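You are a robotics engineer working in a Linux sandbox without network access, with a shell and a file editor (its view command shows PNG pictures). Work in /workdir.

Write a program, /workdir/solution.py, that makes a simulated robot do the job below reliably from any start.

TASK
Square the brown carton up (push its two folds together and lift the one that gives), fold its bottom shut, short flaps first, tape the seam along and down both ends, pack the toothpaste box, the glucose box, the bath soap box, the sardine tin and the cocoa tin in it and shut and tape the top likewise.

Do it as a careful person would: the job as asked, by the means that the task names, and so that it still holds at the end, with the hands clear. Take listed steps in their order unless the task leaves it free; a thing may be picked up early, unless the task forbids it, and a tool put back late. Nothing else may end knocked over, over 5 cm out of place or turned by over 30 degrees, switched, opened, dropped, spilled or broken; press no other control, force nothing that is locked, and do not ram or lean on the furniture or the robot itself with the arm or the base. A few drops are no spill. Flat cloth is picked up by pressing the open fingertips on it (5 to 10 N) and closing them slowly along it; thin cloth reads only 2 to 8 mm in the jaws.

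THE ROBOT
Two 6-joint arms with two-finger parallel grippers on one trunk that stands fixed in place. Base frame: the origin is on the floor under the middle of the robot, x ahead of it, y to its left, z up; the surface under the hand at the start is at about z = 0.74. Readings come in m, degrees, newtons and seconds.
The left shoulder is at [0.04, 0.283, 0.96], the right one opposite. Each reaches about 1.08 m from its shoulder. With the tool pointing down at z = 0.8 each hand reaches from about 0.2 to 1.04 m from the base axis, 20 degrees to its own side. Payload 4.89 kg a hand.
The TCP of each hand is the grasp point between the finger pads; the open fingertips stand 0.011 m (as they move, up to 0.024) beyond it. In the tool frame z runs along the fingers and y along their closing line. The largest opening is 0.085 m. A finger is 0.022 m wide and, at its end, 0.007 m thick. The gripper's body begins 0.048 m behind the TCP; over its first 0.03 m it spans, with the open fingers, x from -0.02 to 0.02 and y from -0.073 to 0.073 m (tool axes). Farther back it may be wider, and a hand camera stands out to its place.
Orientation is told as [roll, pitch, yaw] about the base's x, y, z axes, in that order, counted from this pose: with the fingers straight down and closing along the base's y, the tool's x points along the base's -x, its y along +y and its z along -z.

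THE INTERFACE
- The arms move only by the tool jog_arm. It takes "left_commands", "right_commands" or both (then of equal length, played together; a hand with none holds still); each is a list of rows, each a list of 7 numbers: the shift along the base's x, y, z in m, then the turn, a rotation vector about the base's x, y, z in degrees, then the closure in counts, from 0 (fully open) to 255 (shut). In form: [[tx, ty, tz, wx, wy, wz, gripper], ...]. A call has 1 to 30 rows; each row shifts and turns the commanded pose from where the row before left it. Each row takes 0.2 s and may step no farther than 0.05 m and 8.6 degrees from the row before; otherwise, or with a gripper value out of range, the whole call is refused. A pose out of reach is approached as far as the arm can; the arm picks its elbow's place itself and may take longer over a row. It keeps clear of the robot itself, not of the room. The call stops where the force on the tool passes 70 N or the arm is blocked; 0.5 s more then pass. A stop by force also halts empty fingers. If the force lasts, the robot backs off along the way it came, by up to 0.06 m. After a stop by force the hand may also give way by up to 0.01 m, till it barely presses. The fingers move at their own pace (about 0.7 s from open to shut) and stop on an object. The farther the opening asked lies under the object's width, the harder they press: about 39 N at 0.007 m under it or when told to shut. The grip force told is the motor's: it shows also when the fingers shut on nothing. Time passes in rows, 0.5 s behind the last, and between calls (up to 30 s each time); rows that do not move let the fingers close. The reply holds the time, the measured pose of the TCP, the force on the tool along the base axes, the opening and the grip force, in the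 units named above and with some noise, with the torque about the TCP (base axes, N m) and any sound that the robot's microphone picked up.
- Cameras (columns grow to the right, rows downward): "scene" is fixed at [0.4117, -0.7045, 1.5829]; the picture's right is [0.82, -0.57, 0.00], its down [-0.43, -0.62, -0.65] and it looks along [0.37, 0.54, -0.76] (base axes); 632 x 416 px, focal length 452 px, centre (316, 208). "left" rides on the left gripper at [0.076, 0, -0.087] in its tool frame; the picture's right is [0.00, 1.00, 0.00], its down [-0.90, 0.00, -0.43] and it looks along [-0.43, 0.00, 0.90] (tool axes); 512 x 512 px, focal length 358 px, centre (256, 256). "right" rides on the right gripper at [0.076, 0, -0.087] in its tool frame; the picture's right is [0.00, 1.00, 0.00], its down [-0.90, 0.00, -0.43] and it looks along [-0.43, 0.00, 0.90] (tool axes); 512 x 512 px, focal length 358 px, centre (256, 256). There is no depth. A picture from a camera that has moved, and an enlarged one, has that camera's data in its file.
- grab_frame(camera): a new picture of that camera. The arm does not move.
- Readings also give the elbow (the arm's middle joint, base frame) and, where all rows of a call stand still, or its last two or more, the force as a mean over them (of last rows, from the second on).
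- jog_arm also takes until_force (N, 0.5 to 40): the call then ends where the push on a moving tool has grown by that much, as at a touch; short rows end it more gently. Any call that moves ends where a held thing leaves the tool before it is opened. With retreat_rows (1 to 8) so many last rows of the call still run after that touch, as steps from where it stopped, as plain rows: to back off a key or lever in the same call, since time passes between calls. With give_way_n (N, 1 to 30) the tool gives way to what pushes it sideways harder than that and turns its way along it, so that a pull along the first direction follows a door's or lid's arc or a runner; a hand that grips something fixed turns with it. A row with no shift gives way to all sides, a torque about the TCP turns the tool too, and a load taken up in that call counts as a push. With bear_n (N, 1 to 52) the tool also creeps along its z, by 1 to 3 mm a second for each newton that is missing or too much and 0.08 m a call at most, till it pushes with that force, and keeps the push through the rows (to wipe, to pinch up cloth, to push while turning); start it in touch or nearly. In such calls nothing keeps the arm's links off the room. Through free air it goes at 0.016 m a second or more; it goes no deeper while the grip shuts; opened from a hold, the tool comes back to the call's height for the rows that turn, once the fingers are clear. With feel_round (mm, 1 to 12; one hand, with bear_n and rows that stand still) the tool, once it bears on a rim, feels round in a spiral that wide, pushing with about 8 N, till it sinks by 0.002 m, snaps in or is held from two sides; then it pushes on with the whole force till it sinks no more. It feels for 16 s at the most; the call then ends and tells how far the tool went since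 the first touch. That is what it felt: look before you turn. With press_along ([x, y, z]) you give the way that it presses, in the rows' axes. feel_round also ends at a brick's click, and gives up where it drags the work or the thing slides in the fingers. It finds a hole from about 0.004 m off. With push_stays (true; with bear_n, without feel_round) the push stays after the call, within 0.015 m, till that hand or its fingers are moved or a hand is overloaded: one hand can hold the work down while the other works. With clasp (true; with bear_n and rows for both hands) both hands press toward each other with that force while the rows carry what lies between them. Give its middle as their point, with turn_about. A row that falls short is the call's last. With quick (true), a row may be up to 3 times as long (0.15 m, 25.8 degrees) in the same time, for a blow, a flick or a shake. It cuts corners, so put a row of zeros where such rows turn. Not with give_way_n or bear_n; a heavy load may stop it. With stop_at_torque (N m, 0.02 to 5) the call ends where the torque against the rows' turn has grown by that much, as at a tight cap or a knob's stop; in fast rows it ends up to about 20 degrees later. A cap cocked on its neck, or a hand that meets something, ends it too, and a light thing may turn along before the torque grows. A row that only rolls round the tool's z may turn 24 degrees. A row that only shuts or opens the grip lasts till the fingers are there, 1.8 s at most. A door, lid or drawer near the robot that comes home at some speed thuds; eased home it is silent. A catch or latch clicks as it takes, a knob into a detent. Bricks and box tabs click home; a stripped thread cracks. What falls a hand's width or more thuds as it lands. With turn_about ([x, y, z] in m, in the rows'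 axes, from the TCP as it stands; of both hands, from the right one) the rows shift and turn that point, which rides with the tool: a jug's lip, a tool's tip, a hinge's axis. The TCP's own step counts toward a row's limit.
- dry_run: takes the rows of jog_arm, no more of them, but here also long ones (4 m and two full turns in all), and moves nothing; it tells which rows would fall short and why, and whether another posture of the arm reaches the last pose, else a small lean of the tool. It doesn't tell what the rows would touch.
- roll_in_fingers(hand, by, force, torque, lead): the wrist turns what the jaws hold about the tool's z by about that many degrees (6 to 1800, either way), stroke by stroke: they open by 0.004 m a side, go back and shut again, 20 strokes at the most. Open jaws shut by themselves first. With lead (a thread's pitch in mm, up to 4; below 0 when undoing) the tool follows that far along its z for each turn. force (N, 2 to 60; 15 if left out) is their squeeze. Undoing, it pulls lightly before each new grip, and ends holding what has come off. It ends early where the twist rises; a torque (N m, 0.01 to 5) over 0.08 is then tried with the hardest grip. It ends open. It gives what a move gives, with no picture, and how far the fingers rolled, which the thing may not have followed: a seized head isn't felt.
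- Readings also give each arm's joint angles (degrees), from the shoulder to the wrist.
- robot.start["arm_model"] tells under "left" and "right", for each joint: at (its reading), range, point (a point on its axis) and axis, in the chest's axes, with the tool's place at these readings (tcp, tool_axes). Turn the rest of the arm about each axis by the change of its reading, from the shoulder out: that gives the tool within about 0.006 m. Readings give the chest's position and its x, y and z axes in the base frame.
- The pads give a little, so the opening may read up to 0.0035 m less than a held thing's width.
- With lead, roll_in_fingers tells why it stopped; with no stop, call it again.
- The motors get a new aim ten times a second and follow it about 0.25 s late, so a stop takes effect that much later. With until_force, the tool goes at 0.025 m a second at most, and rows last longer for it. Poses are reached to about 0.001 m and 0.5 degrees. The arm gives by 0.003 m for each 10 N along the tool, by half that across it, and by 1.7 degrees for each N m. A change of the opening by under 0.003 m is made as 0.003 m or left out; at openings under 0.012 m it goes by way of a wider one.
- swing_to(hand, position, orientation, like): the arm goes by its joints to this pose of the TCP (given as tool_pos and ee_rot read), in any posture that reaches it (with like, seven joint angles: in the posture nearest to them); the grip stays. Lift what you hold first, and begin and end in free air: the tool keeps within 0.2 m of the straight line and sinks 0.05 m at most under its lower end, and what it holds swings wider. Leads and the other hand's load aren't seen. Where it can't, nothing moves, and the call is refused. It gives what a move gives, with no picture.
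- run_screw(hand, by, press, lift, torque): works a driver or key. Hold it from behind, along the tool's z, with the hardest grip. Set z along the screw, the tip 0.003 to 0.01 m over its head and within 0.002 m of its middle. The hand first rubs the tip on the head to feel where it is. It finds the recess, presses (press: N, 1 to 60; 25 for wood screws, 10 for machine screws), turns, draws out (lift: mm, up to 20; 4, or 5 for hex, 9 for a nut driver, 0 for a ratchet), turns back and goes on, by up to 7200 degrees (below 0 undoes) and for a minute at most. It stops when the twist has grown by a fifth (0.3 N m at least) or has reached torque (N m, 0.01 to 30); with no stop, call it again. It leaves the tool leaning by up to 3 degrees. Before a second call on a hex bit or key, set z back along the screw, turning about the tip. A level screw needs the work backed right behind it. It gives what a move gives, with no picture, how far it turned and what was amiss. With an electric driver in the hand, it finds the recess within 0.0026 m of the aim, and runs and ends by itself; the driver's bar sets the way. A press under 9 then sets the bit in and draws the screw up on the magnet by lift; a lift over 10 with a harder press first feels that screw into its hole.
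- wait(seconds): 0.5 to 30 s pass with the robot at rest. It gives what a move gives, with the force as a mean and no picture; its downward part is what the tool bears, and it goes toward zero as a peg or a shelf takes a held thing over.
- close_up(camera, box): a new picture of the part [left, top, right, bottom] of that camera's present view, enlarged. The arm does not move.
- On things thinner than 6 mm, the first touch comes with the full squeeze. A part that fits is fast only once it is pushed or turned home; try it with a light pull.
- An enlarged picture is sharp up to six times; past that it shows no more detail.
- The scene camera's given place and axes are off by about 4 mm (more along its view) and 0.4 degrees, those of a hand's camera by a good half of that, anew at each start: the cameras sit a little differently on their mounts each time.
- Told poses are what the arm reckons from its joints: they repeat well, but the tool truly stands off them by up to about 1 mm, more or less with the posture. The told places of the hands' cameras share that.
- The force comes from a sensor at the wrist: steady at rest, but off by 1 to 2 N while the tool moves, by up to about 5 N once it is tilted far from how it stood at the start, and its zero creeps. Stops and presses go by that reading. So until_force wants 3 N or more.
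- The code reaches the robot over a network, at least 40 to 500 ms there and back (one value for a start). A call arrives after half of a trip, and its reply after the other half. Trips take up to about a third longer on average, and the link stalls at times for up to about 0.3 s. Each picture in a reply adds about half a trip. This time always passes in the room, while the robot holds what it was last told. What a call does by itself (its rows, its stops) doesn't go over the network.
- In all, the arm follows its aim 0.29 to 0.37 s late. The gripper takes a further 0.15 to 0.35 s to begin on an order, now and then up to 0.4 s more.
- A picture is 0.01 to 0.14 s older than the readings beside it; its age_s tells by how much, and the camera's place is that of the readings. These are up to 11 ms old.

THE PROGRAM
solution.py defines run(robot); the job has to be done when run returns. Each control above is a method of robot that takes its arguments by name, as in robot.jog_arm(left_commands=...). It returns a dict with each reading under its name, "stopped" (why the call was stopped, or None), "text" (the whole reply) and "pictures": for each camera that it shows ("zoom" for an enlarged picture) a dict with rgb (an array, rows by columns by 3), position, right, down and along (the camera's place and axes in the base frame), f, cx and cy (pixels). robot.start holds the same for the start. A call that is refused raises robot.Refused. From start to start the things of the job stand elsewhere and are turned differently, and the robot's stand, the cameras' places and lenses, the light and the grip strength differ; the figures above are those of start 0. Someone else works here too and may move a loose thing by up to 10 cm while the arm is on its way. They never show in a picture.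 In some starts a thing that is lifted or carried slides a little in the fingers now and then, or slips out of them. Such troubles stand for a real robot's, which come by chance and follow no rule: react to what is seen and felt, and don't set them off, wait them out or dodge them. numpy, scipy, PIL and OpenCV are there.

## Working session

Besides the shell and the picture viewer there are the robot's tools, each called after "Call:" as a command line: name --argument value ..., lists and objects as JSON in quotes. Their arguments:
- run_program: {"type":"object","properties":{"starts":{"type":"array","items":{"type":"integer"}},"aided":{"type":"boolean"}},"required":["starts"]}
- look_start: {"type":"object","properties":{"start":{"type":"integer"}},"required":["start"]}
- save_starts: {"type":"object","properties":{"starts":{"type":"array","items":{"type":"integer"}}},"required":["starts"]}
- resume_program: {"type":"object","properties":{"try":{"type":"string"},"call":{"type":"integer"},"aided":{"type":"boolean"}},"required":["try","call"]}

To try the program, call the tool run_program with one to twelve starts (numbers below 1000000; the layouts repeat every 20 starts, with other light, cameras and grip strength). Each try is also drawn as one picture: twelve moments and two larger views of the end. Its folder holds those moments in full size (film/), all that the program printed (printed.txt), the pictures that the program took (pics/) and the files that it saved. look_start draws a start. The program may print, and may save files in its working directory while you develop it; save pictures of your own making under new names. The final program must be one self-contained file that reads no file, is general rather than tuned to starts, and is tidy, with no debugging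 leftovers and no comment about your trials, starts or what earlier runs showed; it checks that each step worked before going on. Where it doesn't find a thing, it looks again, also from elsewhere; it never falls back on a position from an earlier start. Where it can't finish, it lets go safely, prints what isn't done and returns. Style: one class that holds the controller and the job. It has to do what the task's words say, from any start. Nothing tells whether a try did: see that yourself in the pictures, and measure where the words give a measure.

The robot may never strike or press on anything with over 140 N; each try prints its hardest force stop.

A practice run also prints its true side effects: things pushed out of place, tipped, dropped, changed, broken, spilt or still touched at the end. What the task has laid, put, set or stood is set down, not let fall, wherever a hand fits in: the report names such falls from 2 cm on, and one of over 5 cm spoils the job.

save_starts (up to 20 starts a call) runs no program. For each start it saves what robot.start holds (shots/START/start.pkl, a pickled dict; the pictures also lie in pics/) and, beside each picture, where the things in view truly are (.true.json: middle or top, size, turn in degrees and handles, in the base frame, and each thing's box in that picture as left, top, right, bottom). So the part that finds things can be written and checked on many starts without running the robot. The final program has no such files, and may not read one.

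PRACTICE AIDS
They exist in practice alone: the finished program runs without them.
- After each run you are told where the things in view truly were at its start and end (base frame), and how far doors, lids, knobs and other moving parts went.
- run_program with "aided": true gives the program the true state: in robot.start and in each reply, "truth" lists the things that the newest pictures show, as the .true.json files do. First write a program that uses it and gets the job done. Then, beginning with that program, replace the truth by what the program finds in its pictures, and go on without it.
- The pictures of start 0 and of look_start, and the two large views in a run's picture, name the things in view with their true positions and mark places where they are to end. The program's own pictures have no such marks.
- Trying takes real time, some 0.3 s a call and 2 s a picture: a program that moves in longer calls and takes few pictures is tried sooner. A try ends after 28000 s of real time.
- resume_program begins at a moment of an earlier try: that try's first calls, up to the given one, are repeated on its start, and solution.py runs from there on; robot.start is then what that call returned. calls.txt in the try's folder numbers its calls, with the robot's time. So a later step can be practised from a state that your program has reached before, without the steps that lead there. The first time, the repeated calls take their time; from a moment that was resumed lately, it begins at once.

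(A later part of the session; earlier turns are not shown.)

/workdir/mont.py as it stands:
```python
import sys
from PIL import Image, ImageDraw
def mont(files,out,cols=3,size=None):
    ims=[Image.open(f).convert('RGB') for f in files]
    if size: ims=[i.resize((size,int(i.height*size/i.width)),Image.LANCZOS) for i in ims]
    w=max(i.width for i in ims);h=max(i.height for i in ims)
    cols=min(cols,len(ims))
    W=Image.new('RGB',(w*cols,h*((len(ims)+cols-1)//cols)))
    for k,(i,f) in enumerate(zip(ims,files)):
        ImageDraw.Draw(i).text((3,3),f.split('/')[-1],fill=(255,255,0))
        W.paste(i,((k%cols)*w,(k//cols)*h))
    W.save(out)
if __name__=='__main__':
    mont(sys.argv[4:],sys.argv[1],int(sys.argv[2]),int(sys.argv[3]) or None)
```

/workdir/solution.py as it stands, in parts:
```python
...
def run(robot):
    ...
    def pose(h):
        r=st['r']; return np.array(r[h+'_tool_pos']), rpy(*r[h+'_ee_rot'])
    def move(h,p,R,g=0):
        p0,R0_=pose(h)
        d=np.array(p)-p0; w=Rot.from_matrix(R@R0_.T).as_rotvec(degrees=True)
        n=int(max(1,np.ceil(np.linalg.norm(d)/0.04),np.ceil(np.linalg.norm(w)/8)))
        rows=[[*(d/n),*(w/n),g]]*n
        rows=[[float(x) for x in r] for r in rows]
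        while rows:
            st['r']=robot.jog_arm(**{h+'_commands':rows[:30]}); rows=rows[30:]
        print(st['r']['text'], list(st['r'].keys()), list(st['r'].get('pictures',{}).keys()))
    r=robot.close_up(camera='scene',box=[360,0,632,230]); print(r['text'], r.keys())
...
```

View /workdir/tmp/m.png

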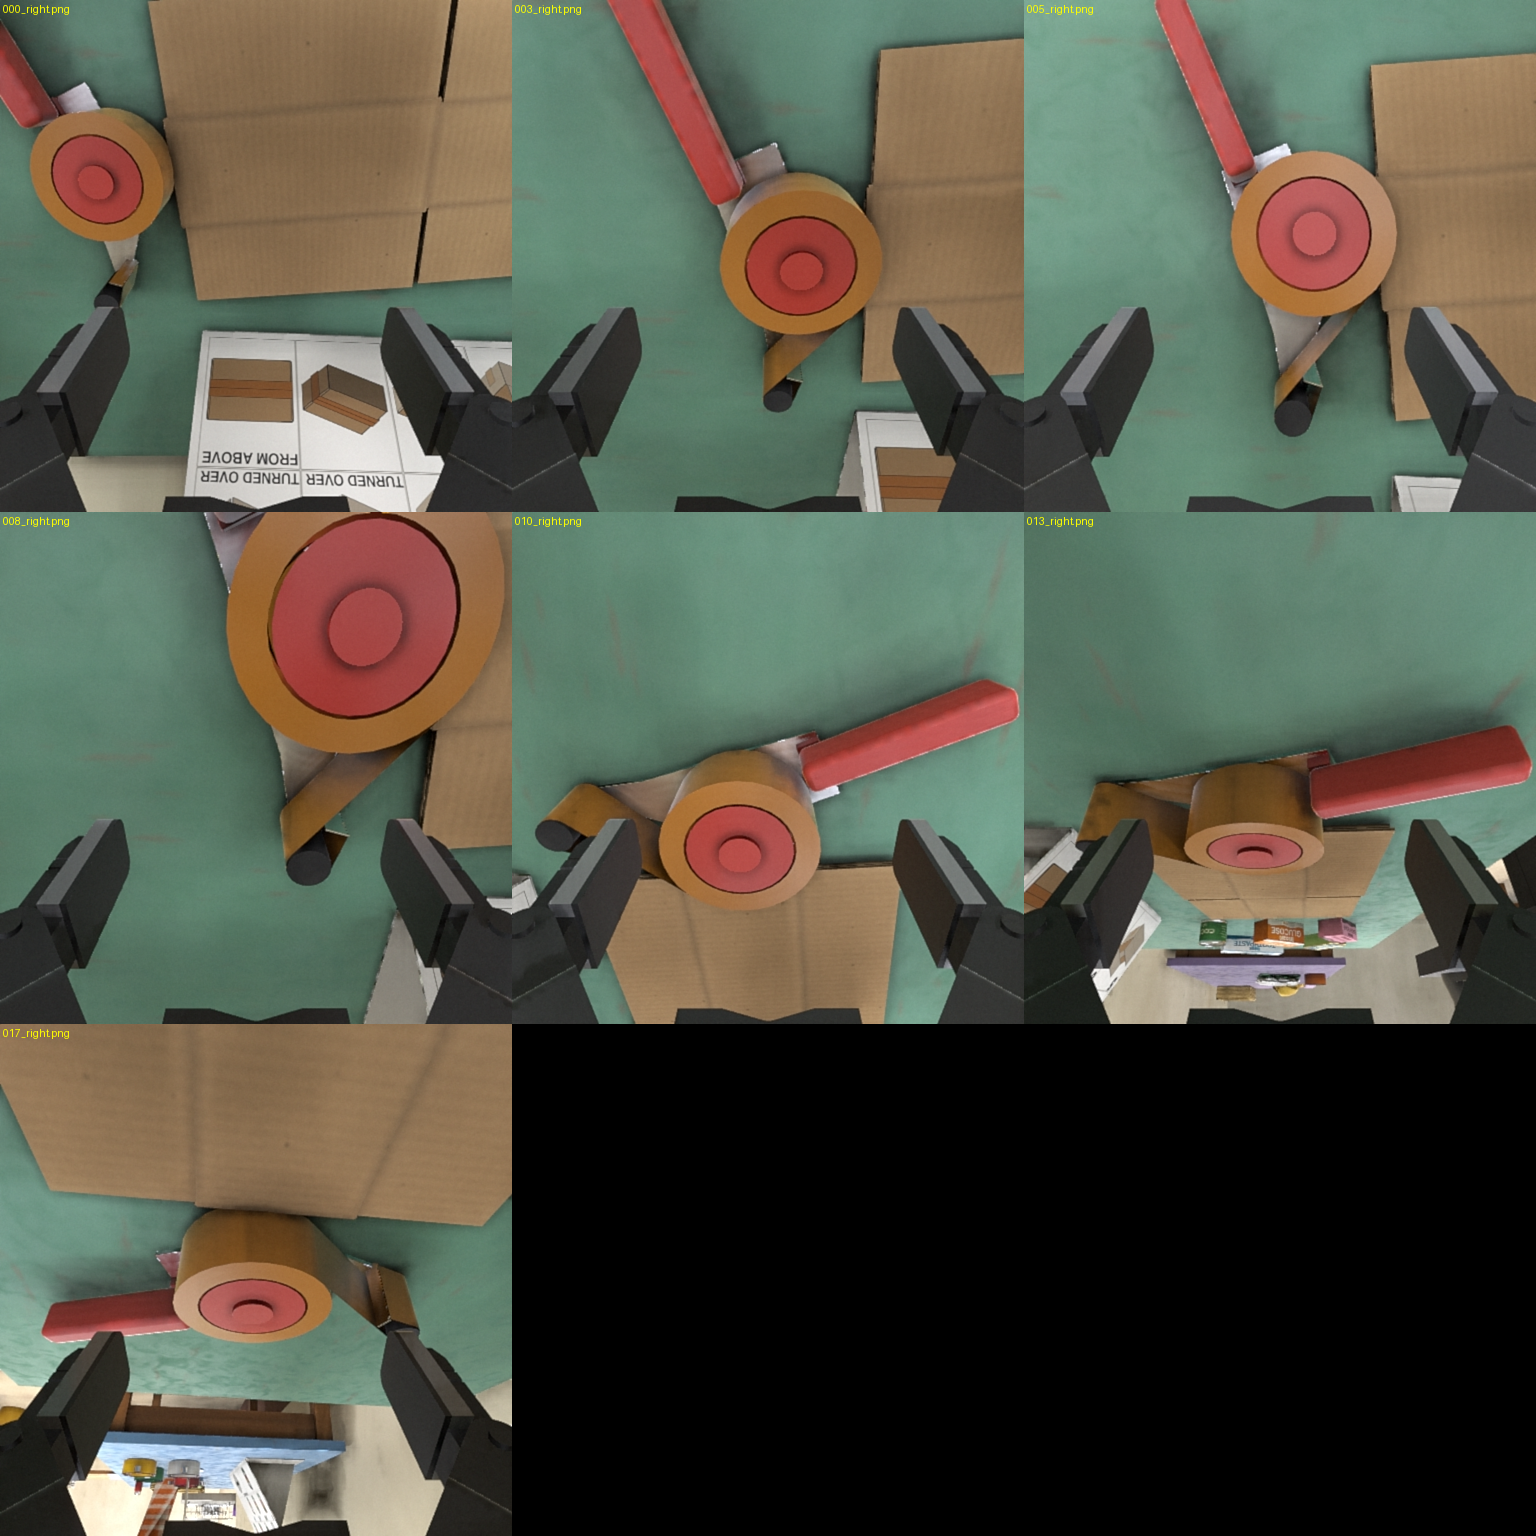

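```bash
cd /workdir; python3 -c "
from PIL import Image
a=Image.open('runs/002_start3/pics/001_zoom.png');print(a.size)
b=Image.open('runs/002_start3/pics/019_left.png').rotate(180).crop((0,100,512,400)).resize((1024,600),Image.LANCZOS)
W=Image.new('RGB',(1024+a.width,max(600,a.height)));W.paste(a,(0,0));W.paste(b,(a.width,0));W.save('tmp/m.png')
"; head -1 runs/002_start3/printed.txt | python3 -c "
import sys,json
d=json.loads(sys.stdin.read())
d=d['things'] if isinstance(d,dict) else d
for t in d: print(t)"
```

```text
(632, 416)
{'name': 'brown carton', 'centre': [0.642, -0.214, 0.742], 'size': [0.24, 0.101, 0.004], 'yaw': -86.0, 'tilt': 0, 'foot_top_z': [0.74, 0.743]}
{'name': 'toothpaste box', 'centre': [0.7, 0.159, 0.757], 'size': [0.15, 0.04, 0.034], 'yaw': -20.0, 'tilt': 0, 'foot_top_z': [0.74, 0.774]}
{'name': 'brown carton inside', 'top': [0.598, -0.217, 0.828], 'size': [0.228, 0.158], 'yaw': -86.0}
{'name': 'glucose box', 'centre': [0.635, -0.016, 0.76], 'size': [0.095, 0.05, 0.04], 'yaw': -37.0, 'tilt': 0, 'foot_top_z': [0.74, 0.78]}
{'name': 'bath soap box', 'centre': [0.513, -0.024, 0.756], 'size': [0.085, 0.052, 0.033], 'yaw': 120.0, 'tilt': 0, 'foot_top_z': [0.74, 0.773]}
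{'name': 'sardine tin', 'centre': [0.525, 0.12, 0.753], 'size': [0.104, 0.056, 0.027], 'yaw': -135.0, 'tilt': 0, 'foot_top_z': [0.74, 0.767]}
{'name': 'cocoa tin', 'centre': [0.769, -0.032, 0.762], 'size': [0.054, 0.054, 0.044], 'yaw': 43.0, 'tilt': 0, 'foot_top_z': [0.74, 0.784]}
{'name': 'brown carton back wall', 'centre': [0.655, -0.383, 0.752], 'moves': 'turns', 'axis': [-1.0, -0.07, 0.0], 'pivot': [0.664, -0.503, 0.75], 'now': 178.0, 'shut_open': [90.0, 0.0]}
{'name': 'brown carton back top flap', 'centre': [0.748, -0.376, 0.752], 'handles': [[0.783, -0.374, 0.752]], 'moves': 'turns', 'axis': [-0.07, 1.0, 0.0], 'pivot': [0.705, -0.38, 0.752], 'now': 0.0, 'shut_open': [90.0, 0.0]}
{'name': 'brown carton back bottom flap', 'centre': [0.561, -0.39, 0.752], 'handles': [[0.529, -0.432, 0.752]], 'moves': 'turns', 'axis': [0.07, -1.0, 0.0], 'pivot': [0.604, -0.387, 0.752], 'now': 0.0, 'shut_open': [90.0, 0.0]}
{'name': 'red tape gun', 'centre': [0.628, -0.581, 0.769], 'size': [0.307, 0.125, 0.058], 'yaw': 23.0, 'tilt': 0, 'foot_top_z': [0.74, 0.798], 'handles': [[0.549, -0.633, 0.769]]}
{'name': 'brown carton front top flap', 'centre': [0.736, -0.207, 0.742], 'handles': [[0.771, -0.204, 0.742]], 'moves': 'turns', 'axis': [0.07, -1.0, 0.0], 'pivot': [0.693, -0.21, 0.742], 'now': 0.0, 'shut_open': [90.0, 0.0]}
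{'name': 'brown carton front bottom flap', 'centre': [0.549, -0.221, 0.742], 'handles': [[0.511, -0.184, 0.742]], 'moves': 'turns', 'axis': [-0.07, 1.0, 0.0], 'pivot': [0.592, -0.218, 0.742], 'now': 0.0, 'shut_open': [90.0, 0.0]}
{'name': 'brown carton left wall', 'centre': [0.64, -0.179, 0.749], 'moves': 'turns', 'axis': [-1.0, -0.07, 0.0], 'pivot': [0.646, -0.264, 0.75], 'now': 2.0, 'shut_open': [90.0, 0.0]}
{'name': 'brown carton left top flap', 'centre': [0.729, -0.172, 0.749], 'handles': [[0.764, -0.17, 0.749]], 'moves': 'turns', 'axis': [-0.07, 1.0, -0.03], 'pivot': [0.686, -0.175, 0.749], 'now': 0.0, 'shut_open': [90.0, 0.0]}
{'name': 'brown carton left bottom flap', 'centre': [0.55, -0.185, 0.749], 'handles': [[0.517, -0.215, 0.75]], 'moves': 'turns', 'axis': [0.07, -1.0, 0.03], 'pivot': [0.593, -0.182, 0.749], 'now': 0.0, 'shut_open': [90.0, 0.0]}
```

View /workdir/tmp/m.png

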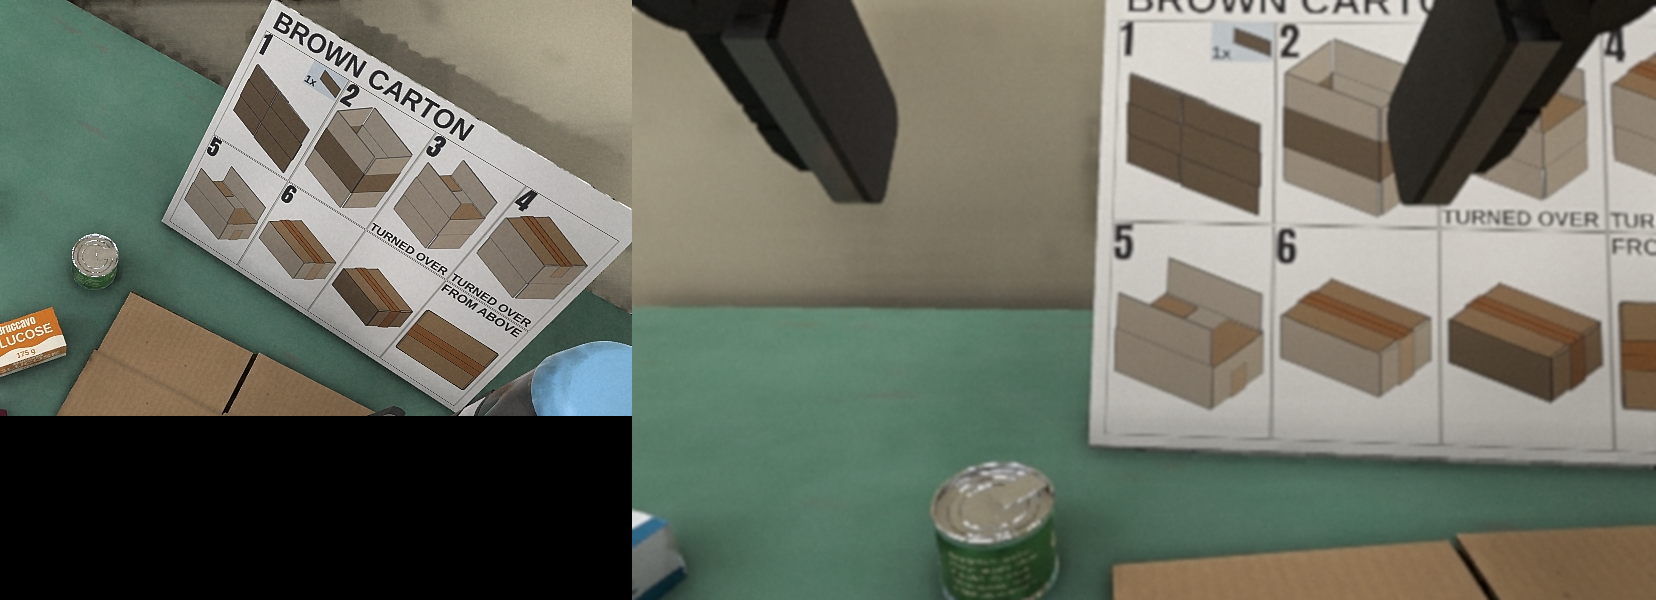

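```bash
cd /workdir; cat > lib.py <<'EOF'
import numpy as np, json
from scipy.spatial.transform import Rotation as Rot
np.set_printoptions(precision=4, suppress=True, linewidth=200)
R0=np.diag([-1.,1,-1])
X,Y,Z=np.eye(3)
def rpy(r,p,y): return Rot.from_euler('xyz',[r,p,y],degrees=True).as_matrix()@R0
def turn(ax,deg): return Rot.from_rotvec(np.asarray(ax,float)*np.radians(deg)).as_matrix()
def unit(v): v=np.asarray(v,float); return v/np.linalg.norm(v)
def frame(z,y):
    z=unit(z); y=unit(np.asarray(y,float)-np.dot(y,z)*z); return np.column_stack([np.cross(y,z),y,z])
class Dev:
    def __init__(s,robot):
        s.robot=robot; s.r=dict(robot.start); s.T={}; s.take(robot.start)
        s.g={h:(0 if s.r[h+'_grip_width']>0.08 else 255) for h in('left','right')}
        s.cmd={h:s.pose(h) for h in('left','right')}
        s.n=0
    def take(s,r):
        s.r.update(r)
        t=r.get('truth')
        if t:
            t=t['things'] if isinstance(t,dict) else t
            s.now={x['name'].replace('brown carton ',''):x for x in t}; s.T.update(s.now)
        return r
    def pose(s,h): return np.array(s.r[h+'_tool_pos']), rpy(*s.r[h+'_ee_rot'])
    def rows(s,ways,v,w):
        cur={h:s.cmd[h] for h in ways}; out={h:[] for h in ways}
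        for k in range(len(next(iter(ways.values())))):
            st={}
            for h in ways:
                wp=ways[h][k]; p,R=wp[0],wp[1]
                if len(wp)>2: s.g[h]=wp[2]
                st[h]=(np.array(p)-cur[h][0],Rot.from_matrix(R@cur[h][1].T).as_rotvec(degrees=True)); cur[h]=(np.array(p),R)
            n=int(max(1,*[max(np.ceil(np.linalg.norm(d)/v),np.ceil(np.linalg.norm(a)/w)) for d,a in st.values()]))
            for h,(d,a) in st.items(): out[h]+=[[*map(float,d/n),*map(float,a/n),int(s.g[h])]]*n
        return out,cur
    def go(s,left=None,right=None,v=0.045,w=8,log='',**kw):
        ways={h:x for h,x in(('left',left),('right',right)) if x is not None}
        out,cur=s.rows(ways,v,w)
        n=len(next(iter(out.values())))
        for i in range(0,n,30):
            r=s.take(s.robot.jog_arm(**{h+'_commands':out[h][i:i+30] for h in out},**kw))
            if r['stopped']: break
        for h in ways:
            s.cmd[h]=s.pose(h) if (r['stopped'] or 'bear_n' in kw) else cur[h]
        s.log(log,ways,cur,r)
        return r
    def log(s,tag,hands=('left','right'),cur=None,r=None):
        r=r or s.r
        o=f"[{s.r['time_s']:.1f}] {tag}"
        for h in hands:
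            p,R=s.pose(h)
            o+=f" | {h[0].upper()} p{p}"
            if cur: o+=f" err{np.round((p-cur[h][0])*1000,1)} {np.degrees(Rot.from_matrix(R@cur[h][1].T).magnitude()):.1f}d"
            o+=f" F{s.r[h+'_wrist_force']} M{s.r[h+'_ft_torque']} w{s.r[h+'_grip_width']}"
        if r.get('stopped'): o+=' STOP '+str(r['stopped'])
        known=('left_','right_','time_s','chest','left j','right j')
        ex=[l for l in r['text'].split('\n') if not l.startswith(known)]
        if ex: o+=' ## '+' / '.join(ex)
        print(o)
    def pic(s,c): return s.take(s.robot.grab_frame(camera=c))['pictures'][c]
    def zoom(s,c,box): return s.take(s.robot.close_up(camera=c,box=[int(b) for b in box]))['pictures']['zoom']
    def look_at(s,p,size=0.25,cam='scene'):
        c=s.robot.start['pictures'][cam] if cam in s.robot.start.get('pictures',{}) else None
        if c is None or cam!='scene': c=getattr(s,'scam',None) or s.pic(cam)
        s.scam=c
        d=np.array(p)-c['position']; z=d@c['along']; u=c['cx']+c['f']*(d@c['right'])/z; v=c['cy']+c['f']*(d@c['down'])/z; a=c['f']*size/z
        H,W=c['rgb'].shape[:2]
        return s.zoom(cam,[max(0,u-a),max(0,v-a*.66),min(W,u+a),min(H,v+a*.66)])
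    def state(s,tag=''):
        o=[]
        for n,t in s.now.items():
            if 'now' in t: o.append(f"{''.join(w[0] for w in n.split())}={t['now']:.0f}")
            elif n in('brown carton','red tape gun'): o.append(f"{n}:{t['centre']} y{t['yaw']} t{t['tilt']}")
        print('   truth',tag,' '.join(o))
    def wait(s,t): r=s.take(s.robot.wait(seconds=t)); s.log('wait',r=r); return r
EOF
cat > mk.sh <<'EOF'
#!/bin/bash
cat lib.py "$@" > solution.py; python3 -m py_compile solution.py && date
EOF
chmod +x mk.sh
cat > e1.py <<'EOF'
def run(robot):
    s=Dev(robot)
    t=s.T['inside']; a=np.radians(t['yaw']+90)
    Q=turn(Z,t['yaw']+90); u,v=Q[:,0],Q[:,1]
    c=np.array(s.T['brown carton']['centre']); c[2]=0.74
    P=lambda x,y,z: c+x*u+y*v+z*Z
    def tip(p,R): return (p-0.024*R[:,2],R,255)
    RL=Q@rpy(-20,0,0); RR=Q@rpy(30,0,0)
    s.go(left=[tip(P(0,0.135,0.12),RL)],right=[tip(P(0,-0.31,0.12),RR)],log='above')
    s.go(left=[tip(P(0,0.135,0.02),RL)],right=[tip(P(0,-0.31,0.02),RR)],log='low')
    s.go(left=[tip(P(0,0.135,-0.01),RL)],until_force=4,log='table L')
    zl=s.pose('left')[0][2]
    s.go(left=[(s.pose('left')[0]+0.002*Z,RL)],log='up')
    s.go(right=[tip(P(0,-0.31,-0.01),RR)],until_force=4,log='table R')
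    s.go(right=[(s.pose('right')[0]+0.002*Z,RR)],log='up')
    s.state()
    s.look_at(P(0,-0.1,0.05),0.35)
    s.go(right=[(s.pose('right')[0]+0.05*v,RR)],until_force=6,log='push',v=0.005)
    s.state()
    s.wait(0.5)
    p0=s.pose('right')[0]+0.024*RR[:,2]
    s.pic('scene'); s.state()
    h=np.array(s.T['brown carton']['centre']); h[2]=0.743; h=h-0.12*v
    d=p0-h; r0=np.linalg.norm(d); a0=np.degrees(np.arctan2(d[2],-d@v)); print(r0,a0)
    def arc(a,r): return h+r*(-v*np.cos(np.radians(a))+Z*np.sin(np.radians(a)))
    for a1,a2,ra,rb in((a0,6,r0,r0-0.002),(6,15,r0-0.002,r0-0.004),(15,30,r0-0.004,r0-0.008),(30,60,r0-0.008,r0-0.015),(60,85,r0-0.015,r0-0.02)):
        s.go(right=[tip(arc(a,r),Q@rpy(30+min(30,max(0,a)),0,0)) for a,r in zip(np.linspace(a1,a2,7)[1:],np.linspace(ra,rb,7)[1:])],log=f'arc {a2}')
        s.log('',['left']); s.state()
        if a2 in(15,60,85): s.look_at(P(0,-0.1,0.05),0.35); s.state()
    R=s.cmd['right'][1]
    for k in range(3):
        s.go(right=[(s.cmd['right'][0]-0.03*v,R)],log='back'); s.state()
    s.go(left=[(s.cmd['left'][0]+0.05*Z+0.01*v,RL)],log='left off'); s.state()
    s.wait(3); s.look_at(P(0,-0.1,0.05),0.35); s.state()
EOF
./mk.sh e1.py
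```

```text
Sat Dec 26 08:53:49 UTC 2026
```

Call:
run_program --starts '[17]' --aided true

```text
start 17: the program ran to its end; ended at 31 s after 24 calls; force stops 0; side effects: none; picture: runs/003_start17/film.png
truly, at the start (base frame, m): brown carton middle [0.584, -0.087, 0.742], turned -91.0 degrees; toothpaste box middle [0.756, 0.056, 0.757], turned -70.0 degrees; brown carton inside top [0.539, -0.086, 0.828], turned -91.0 degrees; glucose box middle [0.579, 0.28, 0.76], turned -14.0 degrees; bath soap box middle [0.445, 0.214, 0.756], turned -70.0 degrees; sardine tin middle [0.61, 0.103, 0.753], turned 36.0 degrees; cocoa tin middle [0.456, 0.091, 0.762], turned -26.0 degrees; brown carton back bottom flap middle [0.487, -0.255, 0.752], turned to 0.0 degrees (shut 90.0, open 0.0); brown carton back wall middle [0.581, -0.257, 0.752], turned to 178.0 degrees (shut 90.0, open 0.0); brown carton front bottom flap middle [0.49, -0.085, 0.742], turned to 0.0 degrees (shut 90.0, open 0.0); brown carton left bottom flap middle [0.495, -0.05, 0.749], turned to 0.0 degrees (shut 90.0, open 0.0); brown carton left wall middle [0.585, -0.052, 0.749], turned to 2.0 degrees (shut 90.0, open 0.0); brown carton back top flap middle [0.675, -0.258, 0.752], turned to 0.0 degrees (shut 90.0, open 0.0); brown carton front top flap middle [0.678, -0.088, 0.742], turned to 0.0 degrees (shut 90.0, open 0.0); brown carton left top flap middle [0.674, -0.053, 0.749], turned to 0.0 degrees (shut 90.0, open 0.0)
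truly, at the end (base frame, m): toothpaste box middle [0.756, 0.056, 0.757], turned -70.0 degrees; brown carton inside top [0.537, -0.051, 0.828], turned -91.0 degrees; glucose box middle [0.579, 0.28, 0.76], turned -14.0 degrees; bath soap box middle [0.445, 0.214, 0.756], turned -70.0 degrees; sardine tin middle [0.611, 0.113, 0.753], turned 28.0 degrees; cocoa tin middle [0.456, 0.094, 0.762], turned -28.0 degrees; brown carton left wall middle [0.582, -0.016, 0.749], turned to 2.0 degrees (shut 90.0, open 0.0); brown carton left top flap middle [0.672, -0.017, 0.749], turned to 0.0 degrees (shut 90.0, open 0.0); brown carton left bottom flap middle [0.492, -0.015, 0.749], turned to 0.0 degrees (shut 90.0, open 0.0); brown carton back wall middle [0.58, -0.221, 0.752], turned to 178.0 degrees (shut 90.0, open 0.0); brown carton front top flap middle [0.676, -0.052, 0.742], turned to 0.0 degrees (shut 90.0, open 0.0); brown carton front bottom flap middle [0.488, -0.05, 0.742], turned to 0.0 degrees (shut 90.0, open 0.0); brown carton back bottom flap middle [0.486, -0.22, 0.752], turned to 0.0 degrees (shut 90.0, open 0.0); brown carton back top flap middle [0.673, -0.222, 0.752], turned to 0.0 degrees (shut 90.0, open 0.0); red tape gun middle [0.593, -0.55, 0.769], turned 4.0 degrees; carton leaflet middle [0.944, -0.168, 0.873], turned -88.0 degrees
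truly, parts that move: brown carton back bottom flap turns from 90 (shut) to 0 (open) degrees: 0 at the start, 0 to 0 on the way, 0 at the end; brown carton back wall turns from 90 (shut) to 0 (open) degrees: 178 at the start, 178 to 178 on the way, 178 at the end; brown carton front bottom flap turns from 90 (shut) to 0 (open) degrees: 0 at the start, 0 to 0 on the way, 0 at the end; brown carton left bottom flap turns from 90 (shut) to 0 (open) degrees: 0 at the start, 0 to 0 on the way, 0 at the end; brown carton left wall turns from 90 (shut) to 0 (open) degrees: 2 at the start, 2 to 2 on the way, 2 at the end; brown carton back top flap turns from 90 (shut) to 0 (open) degrees: 0 at the start, 0 to 0 on the way, 0 at the end; brown carton front top flap turns from 90 (shut) to 0 (open) degrees: 0 at the start, 0 to 0 on the way, 0 at the end; brown carton left top flap turns from 90 (shut) to 0 (open) degrees: 0 at the start, 0 to 0 on the way, 0 at the end
0.9, -1.4] M[0.04, 0.06, 0.05] w0.0
[16.7]  | L p[0.5863 0.0561 0.7883] F[0.3, 0.2, 0.1] M[-0.03, 0.03, -0.03] w0.0
   truth  lw=2 ltf=0 lbf=0 bw=178 ftf=0 fbf=0 bbf=0 btf=0 red tape gun:[0.593, -0.55, 0.769] y4.0 t0
   truth  lw=2 ltf=0 lbf=0 bw=178 ftf=0 fbf=0 bbf=0 btf=0 red tape gun:[0.593, -0.55, 0.769] y4.0 t0
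[18.9] arc 30 | R p[ 0.5772 -0.337   0.8382] err[0.2 0.4 0.3] 0.3d F[-0.2, 0.5, -1.2] M[0.1, 0.06, 0.07] w0.0
[18.9]  | L p[0.5863 0.0562 0.7883] F[0.1, 0.5, 0.1] M[-0.06, 0.01, -0.03] w0.0
   truth  lw=2 ltf=0 lbf=0 bw=178 ftf=0 fbf=0 bbf=0 btf=0 red tape gun:[0.593, -0.55, 0.769] y4.0 t0
[20.9] arc 60 | R p[ 0.5782 -0.2722  0.8931] err[0.  1.  0.6] 0.3d F[-0.4, 1.4, -1.0] M[0.02, 0.03, 0.03] w0.0
[20.9]  | L p[0.5862 0.0562 0.7884] F[0.2, 0.6, -0.3] M[-0.1, 0.02, -0.04] w0.0
   truth  lw=2 ltf=0 lbf=0 ftf=0 bw=178 fbf=0 bbf=0 btf=0 red tape gun:[0.593, -0.55, 0.769] y4.0 t0
   truth  lw=2 ltf=0 lbf=0 ftf=0 bw=178 fbf=0 bbf=0 btf=0 red tape gun:[0.593, -0.55, 0.769] y4.0 t0
[23.0] arc 85 | R p[ 0.5791 -0.2069  0.9086] err[-0.2  0.3  0.4] 0.1d F[-0.2, 0.2, -1.0] M[0.1, 0.05, 0.07] w0.0
[23.0]  | L p[0.5862 0.0562 0.7884] F[0.4, 0.3, 0.0] M[-0.04, 0.04, -0.04] w0.0
   truth  lw=2 ltf=0 lbf=0 ftf=0 fbf=0 bw=178 bbf=0 btf=0 red tape gun:[0.593, -0.55, 0.769] y4.0 t0
   truth  lw=2 ltf=0 lbf=0 ftf=0 fbf=0 bw=178 bbf=0 btf=0 red tape gun:[0.593, -0.55, 0.769] y4.0 t0
[24.2] back | R p[ 0.5788 -0.2369  0.9088] err[0.  0.3 0.6] 0.3d F[0.2, 1.1, -1.0] M[0.03, 0.08, 0.11] w0.0
   truth  lw=2 ltf=0 lbf=0 ftf=0 fbf=0 bw=178 bbf=0 btf=0 red tape gun:[0.593, -0.55, 0.769] y4.0 t0
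[25.3] back | R p[ 0.5781 -0.2667  0.9086] err[-0.2  0.5  0.4] 0.2d F[0.4, 0.7, -1.3] M[0.1, 0.12, 0.14] w0.0
   truth  lw=2 ltf=0 lbf=0 ftf=0 fbf=0 bw=178 bbf=0 btf=0 red tape gun:[0.593, -0.55, 0.769] y4.0 t0
[26.3] back | R p[ 0.5778 -0.2967  0.9086] err[0.1 0.5 0.4] 0.2d F[-0.2, 1.5, -1.1] M[0.0, 0.08, 0.07] w0.0
   truth  lw=2 ltf=0 lbf=0 ftf=0 fbf=0 bw=178 bbf=0 btf=0 red tape gun:[0.593, -0.55, 0.769] y4.0 t0
[27.5] left off | L p[0.5866 0.0659 0.8386] err[-0.2 -0.1 -0.1] 0.4d F[0.0, 0.5, -0.2] M[-0.06, 0.0, -0.02] w0.0
   truth  lw=2 ltf=0 lbf=0 bw=178 ftf=0 fbf=0 bbf=0 btf=0 red tape gun:[0.593, -0.55, 0.769] y4.0 t0
[31.1] wait | L p[0.5865 0.0658 0.8383] F[0.1, 0.2, -0.2] M[-0.02, 0.01, -0.02] w0.0 | R p[ 0.5777 -0.2967  0.9086] F[0.2, 1.6, -1.4] M[0.05, 0.09, 0.12] w0.0
   truth  lw=2 ltf=0 lbf=0 bw=178 ftf=0 fbf=0 bbf=0 btf=0 red tape gun:[0.593, -0.55, 0.769] y4.0 t0
```

```bash
cd /workdir; head -22 runs/003_start17/printed.txt | grep -v truth | cut -c1-230; python3 mont.py tmp/m.png 2 0 $(ls runs/003_start17/pics/*zoom.png | head -2)
```

```text
[2.2] above | L p[0.5858 0.0565 0.8826] err[-0.7  0.3  0. ] 0.3d F[0.9, 0.9, -0.1] M[-0.11, 0.11, -0.06] w0.0 | R p[ 0.5783 -0.4089  0.8813] err[-0.1  0.1  0.5] 0.1d F[-0.6, 0.9, -0.8] M[-0.07, -0.05, 0.01] w0.0
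[3.5] low | L p[0.5865 0.056  0.7866] err[ 0.  -0.2  4. ] 0.1d F[-1.6, 0.5, 9.9] M[0.01, 0.18, -0.04] w0.0 | R p[ 0.5782 -0.409   0.7811] err[-0.2 -0.   0.3] 0.1d F[0.0, 0.8, -0.3] M[-0.1, 0.04, 0.06] w0.0
[4.6] table L | L p[0.5866 0.056  0.7867] err[ 0.1 -0.2 34.1] 0.2d F[0.9, 0.2, 1.6] M[-0.03, 0.07, -0.01] w0.0 STOP stopped in row 1 (left hand): the force on the tool changed by as much as was asked; the commanded pose now lies o
[5.6] up | L p[0.5863 0.0561 0.7885] err[-0.3  0.1 -0.2] 0.4d F[0.6, 0.2, -0.2] M[-0.02, 0.1, -0.05] w0.0
[7.4] table R | R p[ 0.5786 -0.4094  0.7629] err[ 0.2 -0.4 12.1] 0.0d F[0.1, 0.8, 0.3] M[-0.08, 0.02, 0.06] w0.0 STOP stopped in row 1 (right hand): the force on the tool changed by as much as was asked; the commanded pose now lie
[8.4] up | R p[ 0.5786 -0.4093  0.7646] err[ 0.   0.1 -0.3] 0.1d F[-0.1, 0.7, -0.6] M[-0.05, 0.02, 0.05] w0.0
[11.5] push | R p[ 0.5794 -0.3593  0.7652] err[-0.1  0.   0.6] 0.1d F[-0.1, -1.1, -0.4] M[0.0, -0.02, 0.03] w0.0
[12.6] wait | L p[0.5863 0.0562 0.7884] F[0.5, 0.4, 0.1] M[-0.07, 0.04, -0.05] w0.0 | R p[ 0.579  -0.3588  0.7652] F[0.3, -1.1, -0.6] M[0.03, 0.04, 0.07] w0.0
0.1738272613159953 0.46657882929240757
[14.8] arc 6 | R p[ 0.5762 -0.3573  0.7805] err[-0.5  0.6  0.1] 0.1d F[0.6, 0.5, -0.8] M[0.01, 0.13, 0.11] w0.0
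[14.8]  | L p[0.5863 0.0562 0.7883] F[0.5, 0.0, -0.4] M[-0.01, 0.06, -0.06] w0.0
[16.7] arc 15 | R p[ 0.5769 -0.3531  0.8041] err[0.2 0.9 0.2] 0.2d F[0.1, 0.9, -1.4] M[0.04, 0.06, 0.05] w0.0
[16.7]  | L p[0.5863 0.0561 0.7883] F[0.3, 0.2, 0.1] M[-0.03, 0.03, -0.03] w0.0
[18.9] arc 30 | R p[ 0.5772 -0.337   0.8382] err[0.2 0.4 0.3] 0.3d F[-0.2, 0.5, -1.2] M[0.1, 0.06, 0.07] w0.0
[18.9]  | L p[0.5863 0.0562 0.7883] F[0.1, 0.5, 0.1] M[-0.06, 0.01, -0.03] w0.0
```

View /workdir/tmp/m.png

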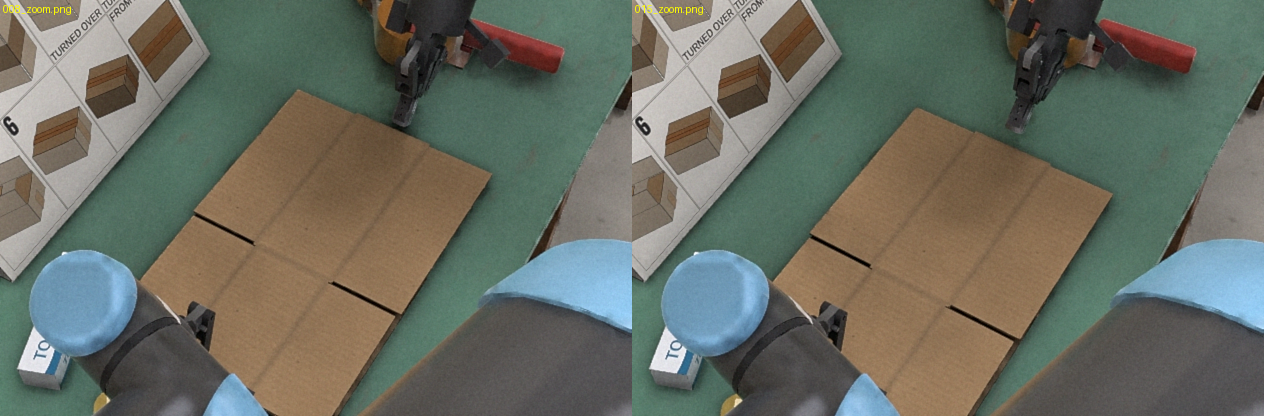

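```bash
cd /workdir; cat > gaps.py <<'EOF'
import json,numpy as np
from scipy.spatial.transform import Rotation as Rot
def things(s):
    T={}
    for c in('scene','left','right'):
        for t in json.load(open(f'shots/{s}/pics/000_{c}.true.json'))['things']: T[t['name'].replace('brown carton ','')]=t
    return T
def rect(t):
    a=np.radians(t['yaw']);u=np.array([np.cos(a),np.sin(a)]);v=np.array([-u[1],u[0]]);c=np.array(t['centre'][:2]);l,w=t['size'][:2]
    if 'cocoa' in t['name']: return np.array([c+0.027*np.array([np.cos(b),np.sin(b)]) for b in np.linspace(0,6.28,20)])
    return np.array([c+i*l/2*u+j*w/2*v for i in np.linspace(-1,1,15) for j in np.linspace(-1,1,7)])
if __name__=='__main__':
  for s in range(20):
    T=things(s);t=T['inside'];a=np.radians(t['yaw']+90);u=np.array([np.cos(a),np.sin(a)]);v=np.array([-u[1],u[0]])
    c=np.array(t['top'][:2])+0.0445*u
    o=[]
    for n,x in T.items():
        if 'size' in x and n not in('inside','brown carton'):
            P=(rect(x)-c)@np.array([u,v]).T
            if 'gun' in n: o.append(f"gun yaw{x['yaw']} rel{(np.array(x['centre'][:2])-c)@np.array([u,v]).T}")
            elif 'leaf' in n: o.append(f"leaf {P[:,0].min()-0.136:.3f} y{x['yaw']}")
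            else:
                m=abs(P[:,0])<0.136
                if m.any() and P[m,1].min()-0.122<0.06: o.append(f"{n[:4]} {P[m,1].min()-0.122:.3f}")
    print(s,c.round(3),t['yaw']+90,o)
EOF
python3 gaps.py
```

```text
0 [ 0.795 -0.198] -4.0 ['bath 0.046']
1 [ 0.716 -0.148] -24.0 ['toot 0.023']
2 [ 0.532 -0.26 ] -7.0 ['gluc 0.039', 'bath 0.016', 'coco 0.051', 'gun yaw11.0 rel[ 0.13571485 -0.45845459]']
3 [ 0.642 -0.214] 4.0 ['gluc 0.026', 'bath 0.027', 'coco 0.024', 'gun yaw23.0 rel[-0.03996443 -0.36520601]']
4 [ 0.591 -0.105] 6.0 ['gluc 0.021', 'bath 0.035', 'gun yaw32.0 rel[-0.03882815 -0.45307486]']
5 [ 0.604 -0.084] -6.0 ['bath 0.028']
6 [ 0.696 -0.03 ] -28.0 ['toot 0.051', 'bath 0.030']
7 [ 0.609 -0.265] 0.0 ['gluc 0.056']
8 [ 0.778 -0.161] 13.0 ['toot 0.037', 'bath 0.044', 'gun yaw26.0 rel[-0.13447791 -0.3630647 ]']
9 [ 0.566 -0.119] 9.0 ['bath 0.020', 'gun yaw22.0 rel[ 0.05890694 -0.42743889]']
10 [ 0.541 -0.16 ] -4.0 ['bath 0.043', 'coco 0.051']
11 [ 0.71  -0.165] 0.0 ['gluc 0.016', 'coco 0.029']
12 [ 0.594 -0.177] 9.0 ['bath 0.051']
13 [ 0.637 -0.11 ] -23.0 ['bath 0.033', 'gun yaw0.0 rel[ 0.1230638  -0.37428114]']
14 [ 0.583 -0.165] -13.0 ['gluc 0.057']
15 [ 0.677 -0.285] -17.0 []
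16 [ 0.514 -0.087] 0.0 ['leaf 0.184 y-94.0']
17 [ 0.583 -0.087] -1.0 ['toot 0.057', 'sard 0.015', 'coco 0.027']
18 [ 0.788 -0.21 ] -12.0 ['gluc 0.001']
19 [ 0.627 -0.155] -11.0 ['leaf -0.009 y-91.0']
```

```bash
cd /workdir; python3 - <<'EOF'
import re
s=open('lib.py').read()
s=s.replace("class Dev:","LOG=open('log.txt','w')\ndef print(*a):\n    LOG.write(' '.join(map(str,a))+'\\n'); LOG.flush()\nclass Dev:")
s=s.replace("o+=' STOP '+str(r['stopped'])","o+=' STOP '+str(r['stopped'])[:90]")
open('lib.py','w').write(s)
EOF
cat > e1.py <<'EOF'
def run(robot):
    s=Dev(robot)
    t=s.T['inside']
    Q=turn(Z,t['yaw']+90); u,v=Q[:,0],Q[:,1]
    c=np.array(t['top'])+0.0445*u; c[2]=0.74
    P=lambda x,y,z: c+x*u+y*v+z*Z
    G=140
    def tip(p,R): return (p-0.022*R[:,2],R,G)
    RL=Q@rpy(0,0,-90); RR=Q@rpy(0,0,90)
    s.go(left=[tip(P(0,0.14,0.12),RL)],right=[tip(P(0,-0.31,0.12),RR)],log='above')
    s.go(left=[tip(P(0,0.14,0.01),RL)],right=[tip(P(0,-0.31,0.01),RR)],log='low')
    s.go(left=[tip(P(0,0.14,-0.01),RL)],until_force=4,log='table L')
    s.go(left=[(s.pose('left')[0]+0.001*Z,RL)],log='up')
    s.go(right=[tip(P(0,-0.31,-0.01),RR)],until_force=4,log='table R')
    s.go(right=[(s.pose('right')[0]+0.001*Z,RR)],log='up')
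    s.go(right=[(s.pose('right')[0]+0.05*v,RR)],until_force=6,log='push',v=0.005)
    s.look_at(P(0,-0.1,0.05),0.35); s.state()
    s.go(right=[(s.pose('right')[0]+0.003*v,RR)],log='press'); s.log('',['left'])
    s.wait(0.5)
    p0=s.cmd['right'][0]; r0=0.17
    def arc(a): return p0+r0*(v*(1-np.cos(np.radians(a)))+Z*np.sin(np.radians(a)))-Z*min(0.015,a*0.0005)
    pl=s.cmd['left'][0]+0.022*RL[:,2]
    for a1,a2 in((0,4),(4,10),(10,20),(20,40),(40,65),(65,90)):
        A=np.linspace(a1,a2,5)[1:]
        tl=lambda a: np.clip(a-40,0,30)
        s.go(right=[(arc(a),RR) for a in A],left=[tip(pl+Z*0.0003*tl(a),turn(u,-tl(a))@RL) for a in A],log=f'arc {a2}')
        if a2 in(10,40,90): s.look_at(P(0,-0.1,0.05),0.35)
        s.state()
    for k in range(3):
        s.go(right=[(s.cmd['right'][0]-0.03*v,RR)],log='back'); s.state()
    s.wait(3); s.look_at(P(0,-0.1,0.05),0.35); s.state()
EOF
./mk.sh e1.py
```

```text
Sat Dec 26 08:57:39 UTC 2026
```

Call:
run_program --starts '[7]' --aided true

```text
start 7: the program ran to its end; ended at 33 s after 24 calls; force stops 0; side effects: none; picture: runs/004_start7/film.png
truly, at the start (base frame, m): brown carton middle [0.61, -0.265, 0.742], turned -90.0 degrees; toothpaste box middle [0.79, 0.049, 0.757], turned -100.0 degrees; brown carton inside top [0.565, -0.265, 0.828], turned -90.0 degrees; glucose box middle [0.561, -0.033, 0.76], turned 63.0 degrees; bath soap box middle [0.789, -0.092, 0.756], turned -105.0 degrees; sardine tin middle [0.673, 0.141, 0.753], turned 118.0 degrees; cocoa tin middle [0.467, 0.069, 0.762], turned 11.0 degrees; brown carton back bottom flap middle [0.516, -0.435, 0.752], turned to 0.0 degrees (shut 90.0, open 0.0); brown carton right bottom flap middle [0.52, -0.47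, 0.745], turned to -0.0 degrees (shut 90.0, open 0.0); brown carton back wall middle [0.61, -0.435, 0.752], turned to 178.0 degrees (shut 90.0, open 0.0); brown carton front bottom flap middle [0.516, -0.265, 0.742], turned to 0.0 degrees (shut 90.0, open 0.0); brown carton left bottom flap middle [0.52, -0.23, 0.749], turned to 0.0 degrees (shut 90.0, open 0.0); brown carton back top flap middle [0.704, -0.435, 0.752], turned to 0.0 degrees (shut 90.0, open 0.0); brown carton left wall middle [0.61, -0.23, 0.749], turned to 2.0 degrees (shut 90.0, open 0.0); brown carton left top flap middle [0.7, -0.23, 0.749], turned to 0.0 degrees (shut 90.0, open 0.0); brown carton front top flap middle [0.704, -0.265, 0.742], turned to 0.0 degrees (shut 90.0, open 0.0)
truly, at the end (base frame, m): brown carton middle [0.61, -0.257, 0.742], turned -90.0 degrees; toothpaste box middle [0.79, 0.049, 0.757], turned -100.0 degrees; brown carton inside top [0.565, -0.257, 0.828], turned -90.0 degrees; glucose box middle [0.561, -0.033, 0.76], turned 63.0 degrees; bath soap box middle [0.789, -0.092, 0.756], turned -105.0 degrees; sardine tin middle [0.673, 0.141, 0.753], turned 118.0 degrees; cocoa tin middle [0.467, 0.069, 0.762], turned 11.0 degrees; brown carton left wall middle [0.61, -0.211, 0.785], turned to 27.9 degrees (shut 90.0, open 0.0); brown carton back wall middle [0.609, -0.407, 0.825], turned to 152.1 degrees (shut 90.0, open 0.0); brown carton left bottom flap middle [0.52, -0.211, 0.785], turned to -0.0 degrees (shut 90.0, open 0.0); brown carton left top flap middle [0.7, -0.212, 0.785], turned to -0.0 degrees (shut 90.0, open 0.0); brown carton right wall middle [0.609, -0.453, 0.782], turned to 27.9 degrees (shut 90.0, open 0.0); brown carton back top flap middle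 [0.703, -0.408, 0.825], turned to 0.0 degrees (shut 90.0, open 0.0); brown carton back bottom flap middle [0.515, -0.407, 0.825], turned to 0.0 degrees (shut 90.0, open 0.0); brown carton right top flap middle [0.699, -0.453, 0.782], turned to -0.1 degrees (shut 90.0, open 0.0); brown carton right bottom flap middle [0.519, -0.453, 0.782], turned to -0.1 degrees (shut 90.0, open 0.0)
truly, parts that move: brown carton back bottom flap turns from 90 (shut) to 0 (open) degrees: 0 at the start, 0 to 0 on the way, 0 at the end; brown carton right bottom flap turns from 90 (shut) to 0 (open) degrees: -0 at the start, -0.1 to -0 on the way, -0.1 at the end; brown carton back wall turns from 90 (shut) to 0 (open) degrees: 178 at the start, 84.9 to 178 on the way, 152.1 at the end; brown carton front bottom flap turns from 90 (shut) to 0 (open) degrees: 0 at the start, 0 to 0 on the way, 0 at the end; brown carton left bottom flap turns from 90 (shut) to 0 (open) degrees: 0 at the start, 0 to 0 on the way, -0 at the end; brown carton back top flap turns from 90 (shut) to 0 (open) degrees: 0 at the start, 0 to 0 on the way, 0 at the end; brown carton left wall turns from 90 (shut) to 0 (open) degrees: 2 at the start, 2 to 95.1 on the way, 27.9 at the end; brown carton left top flap turns from 90 (shut) to 0 (open) degrees: 0 at the start, 0 to 0 on the way, -0 at the end
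```

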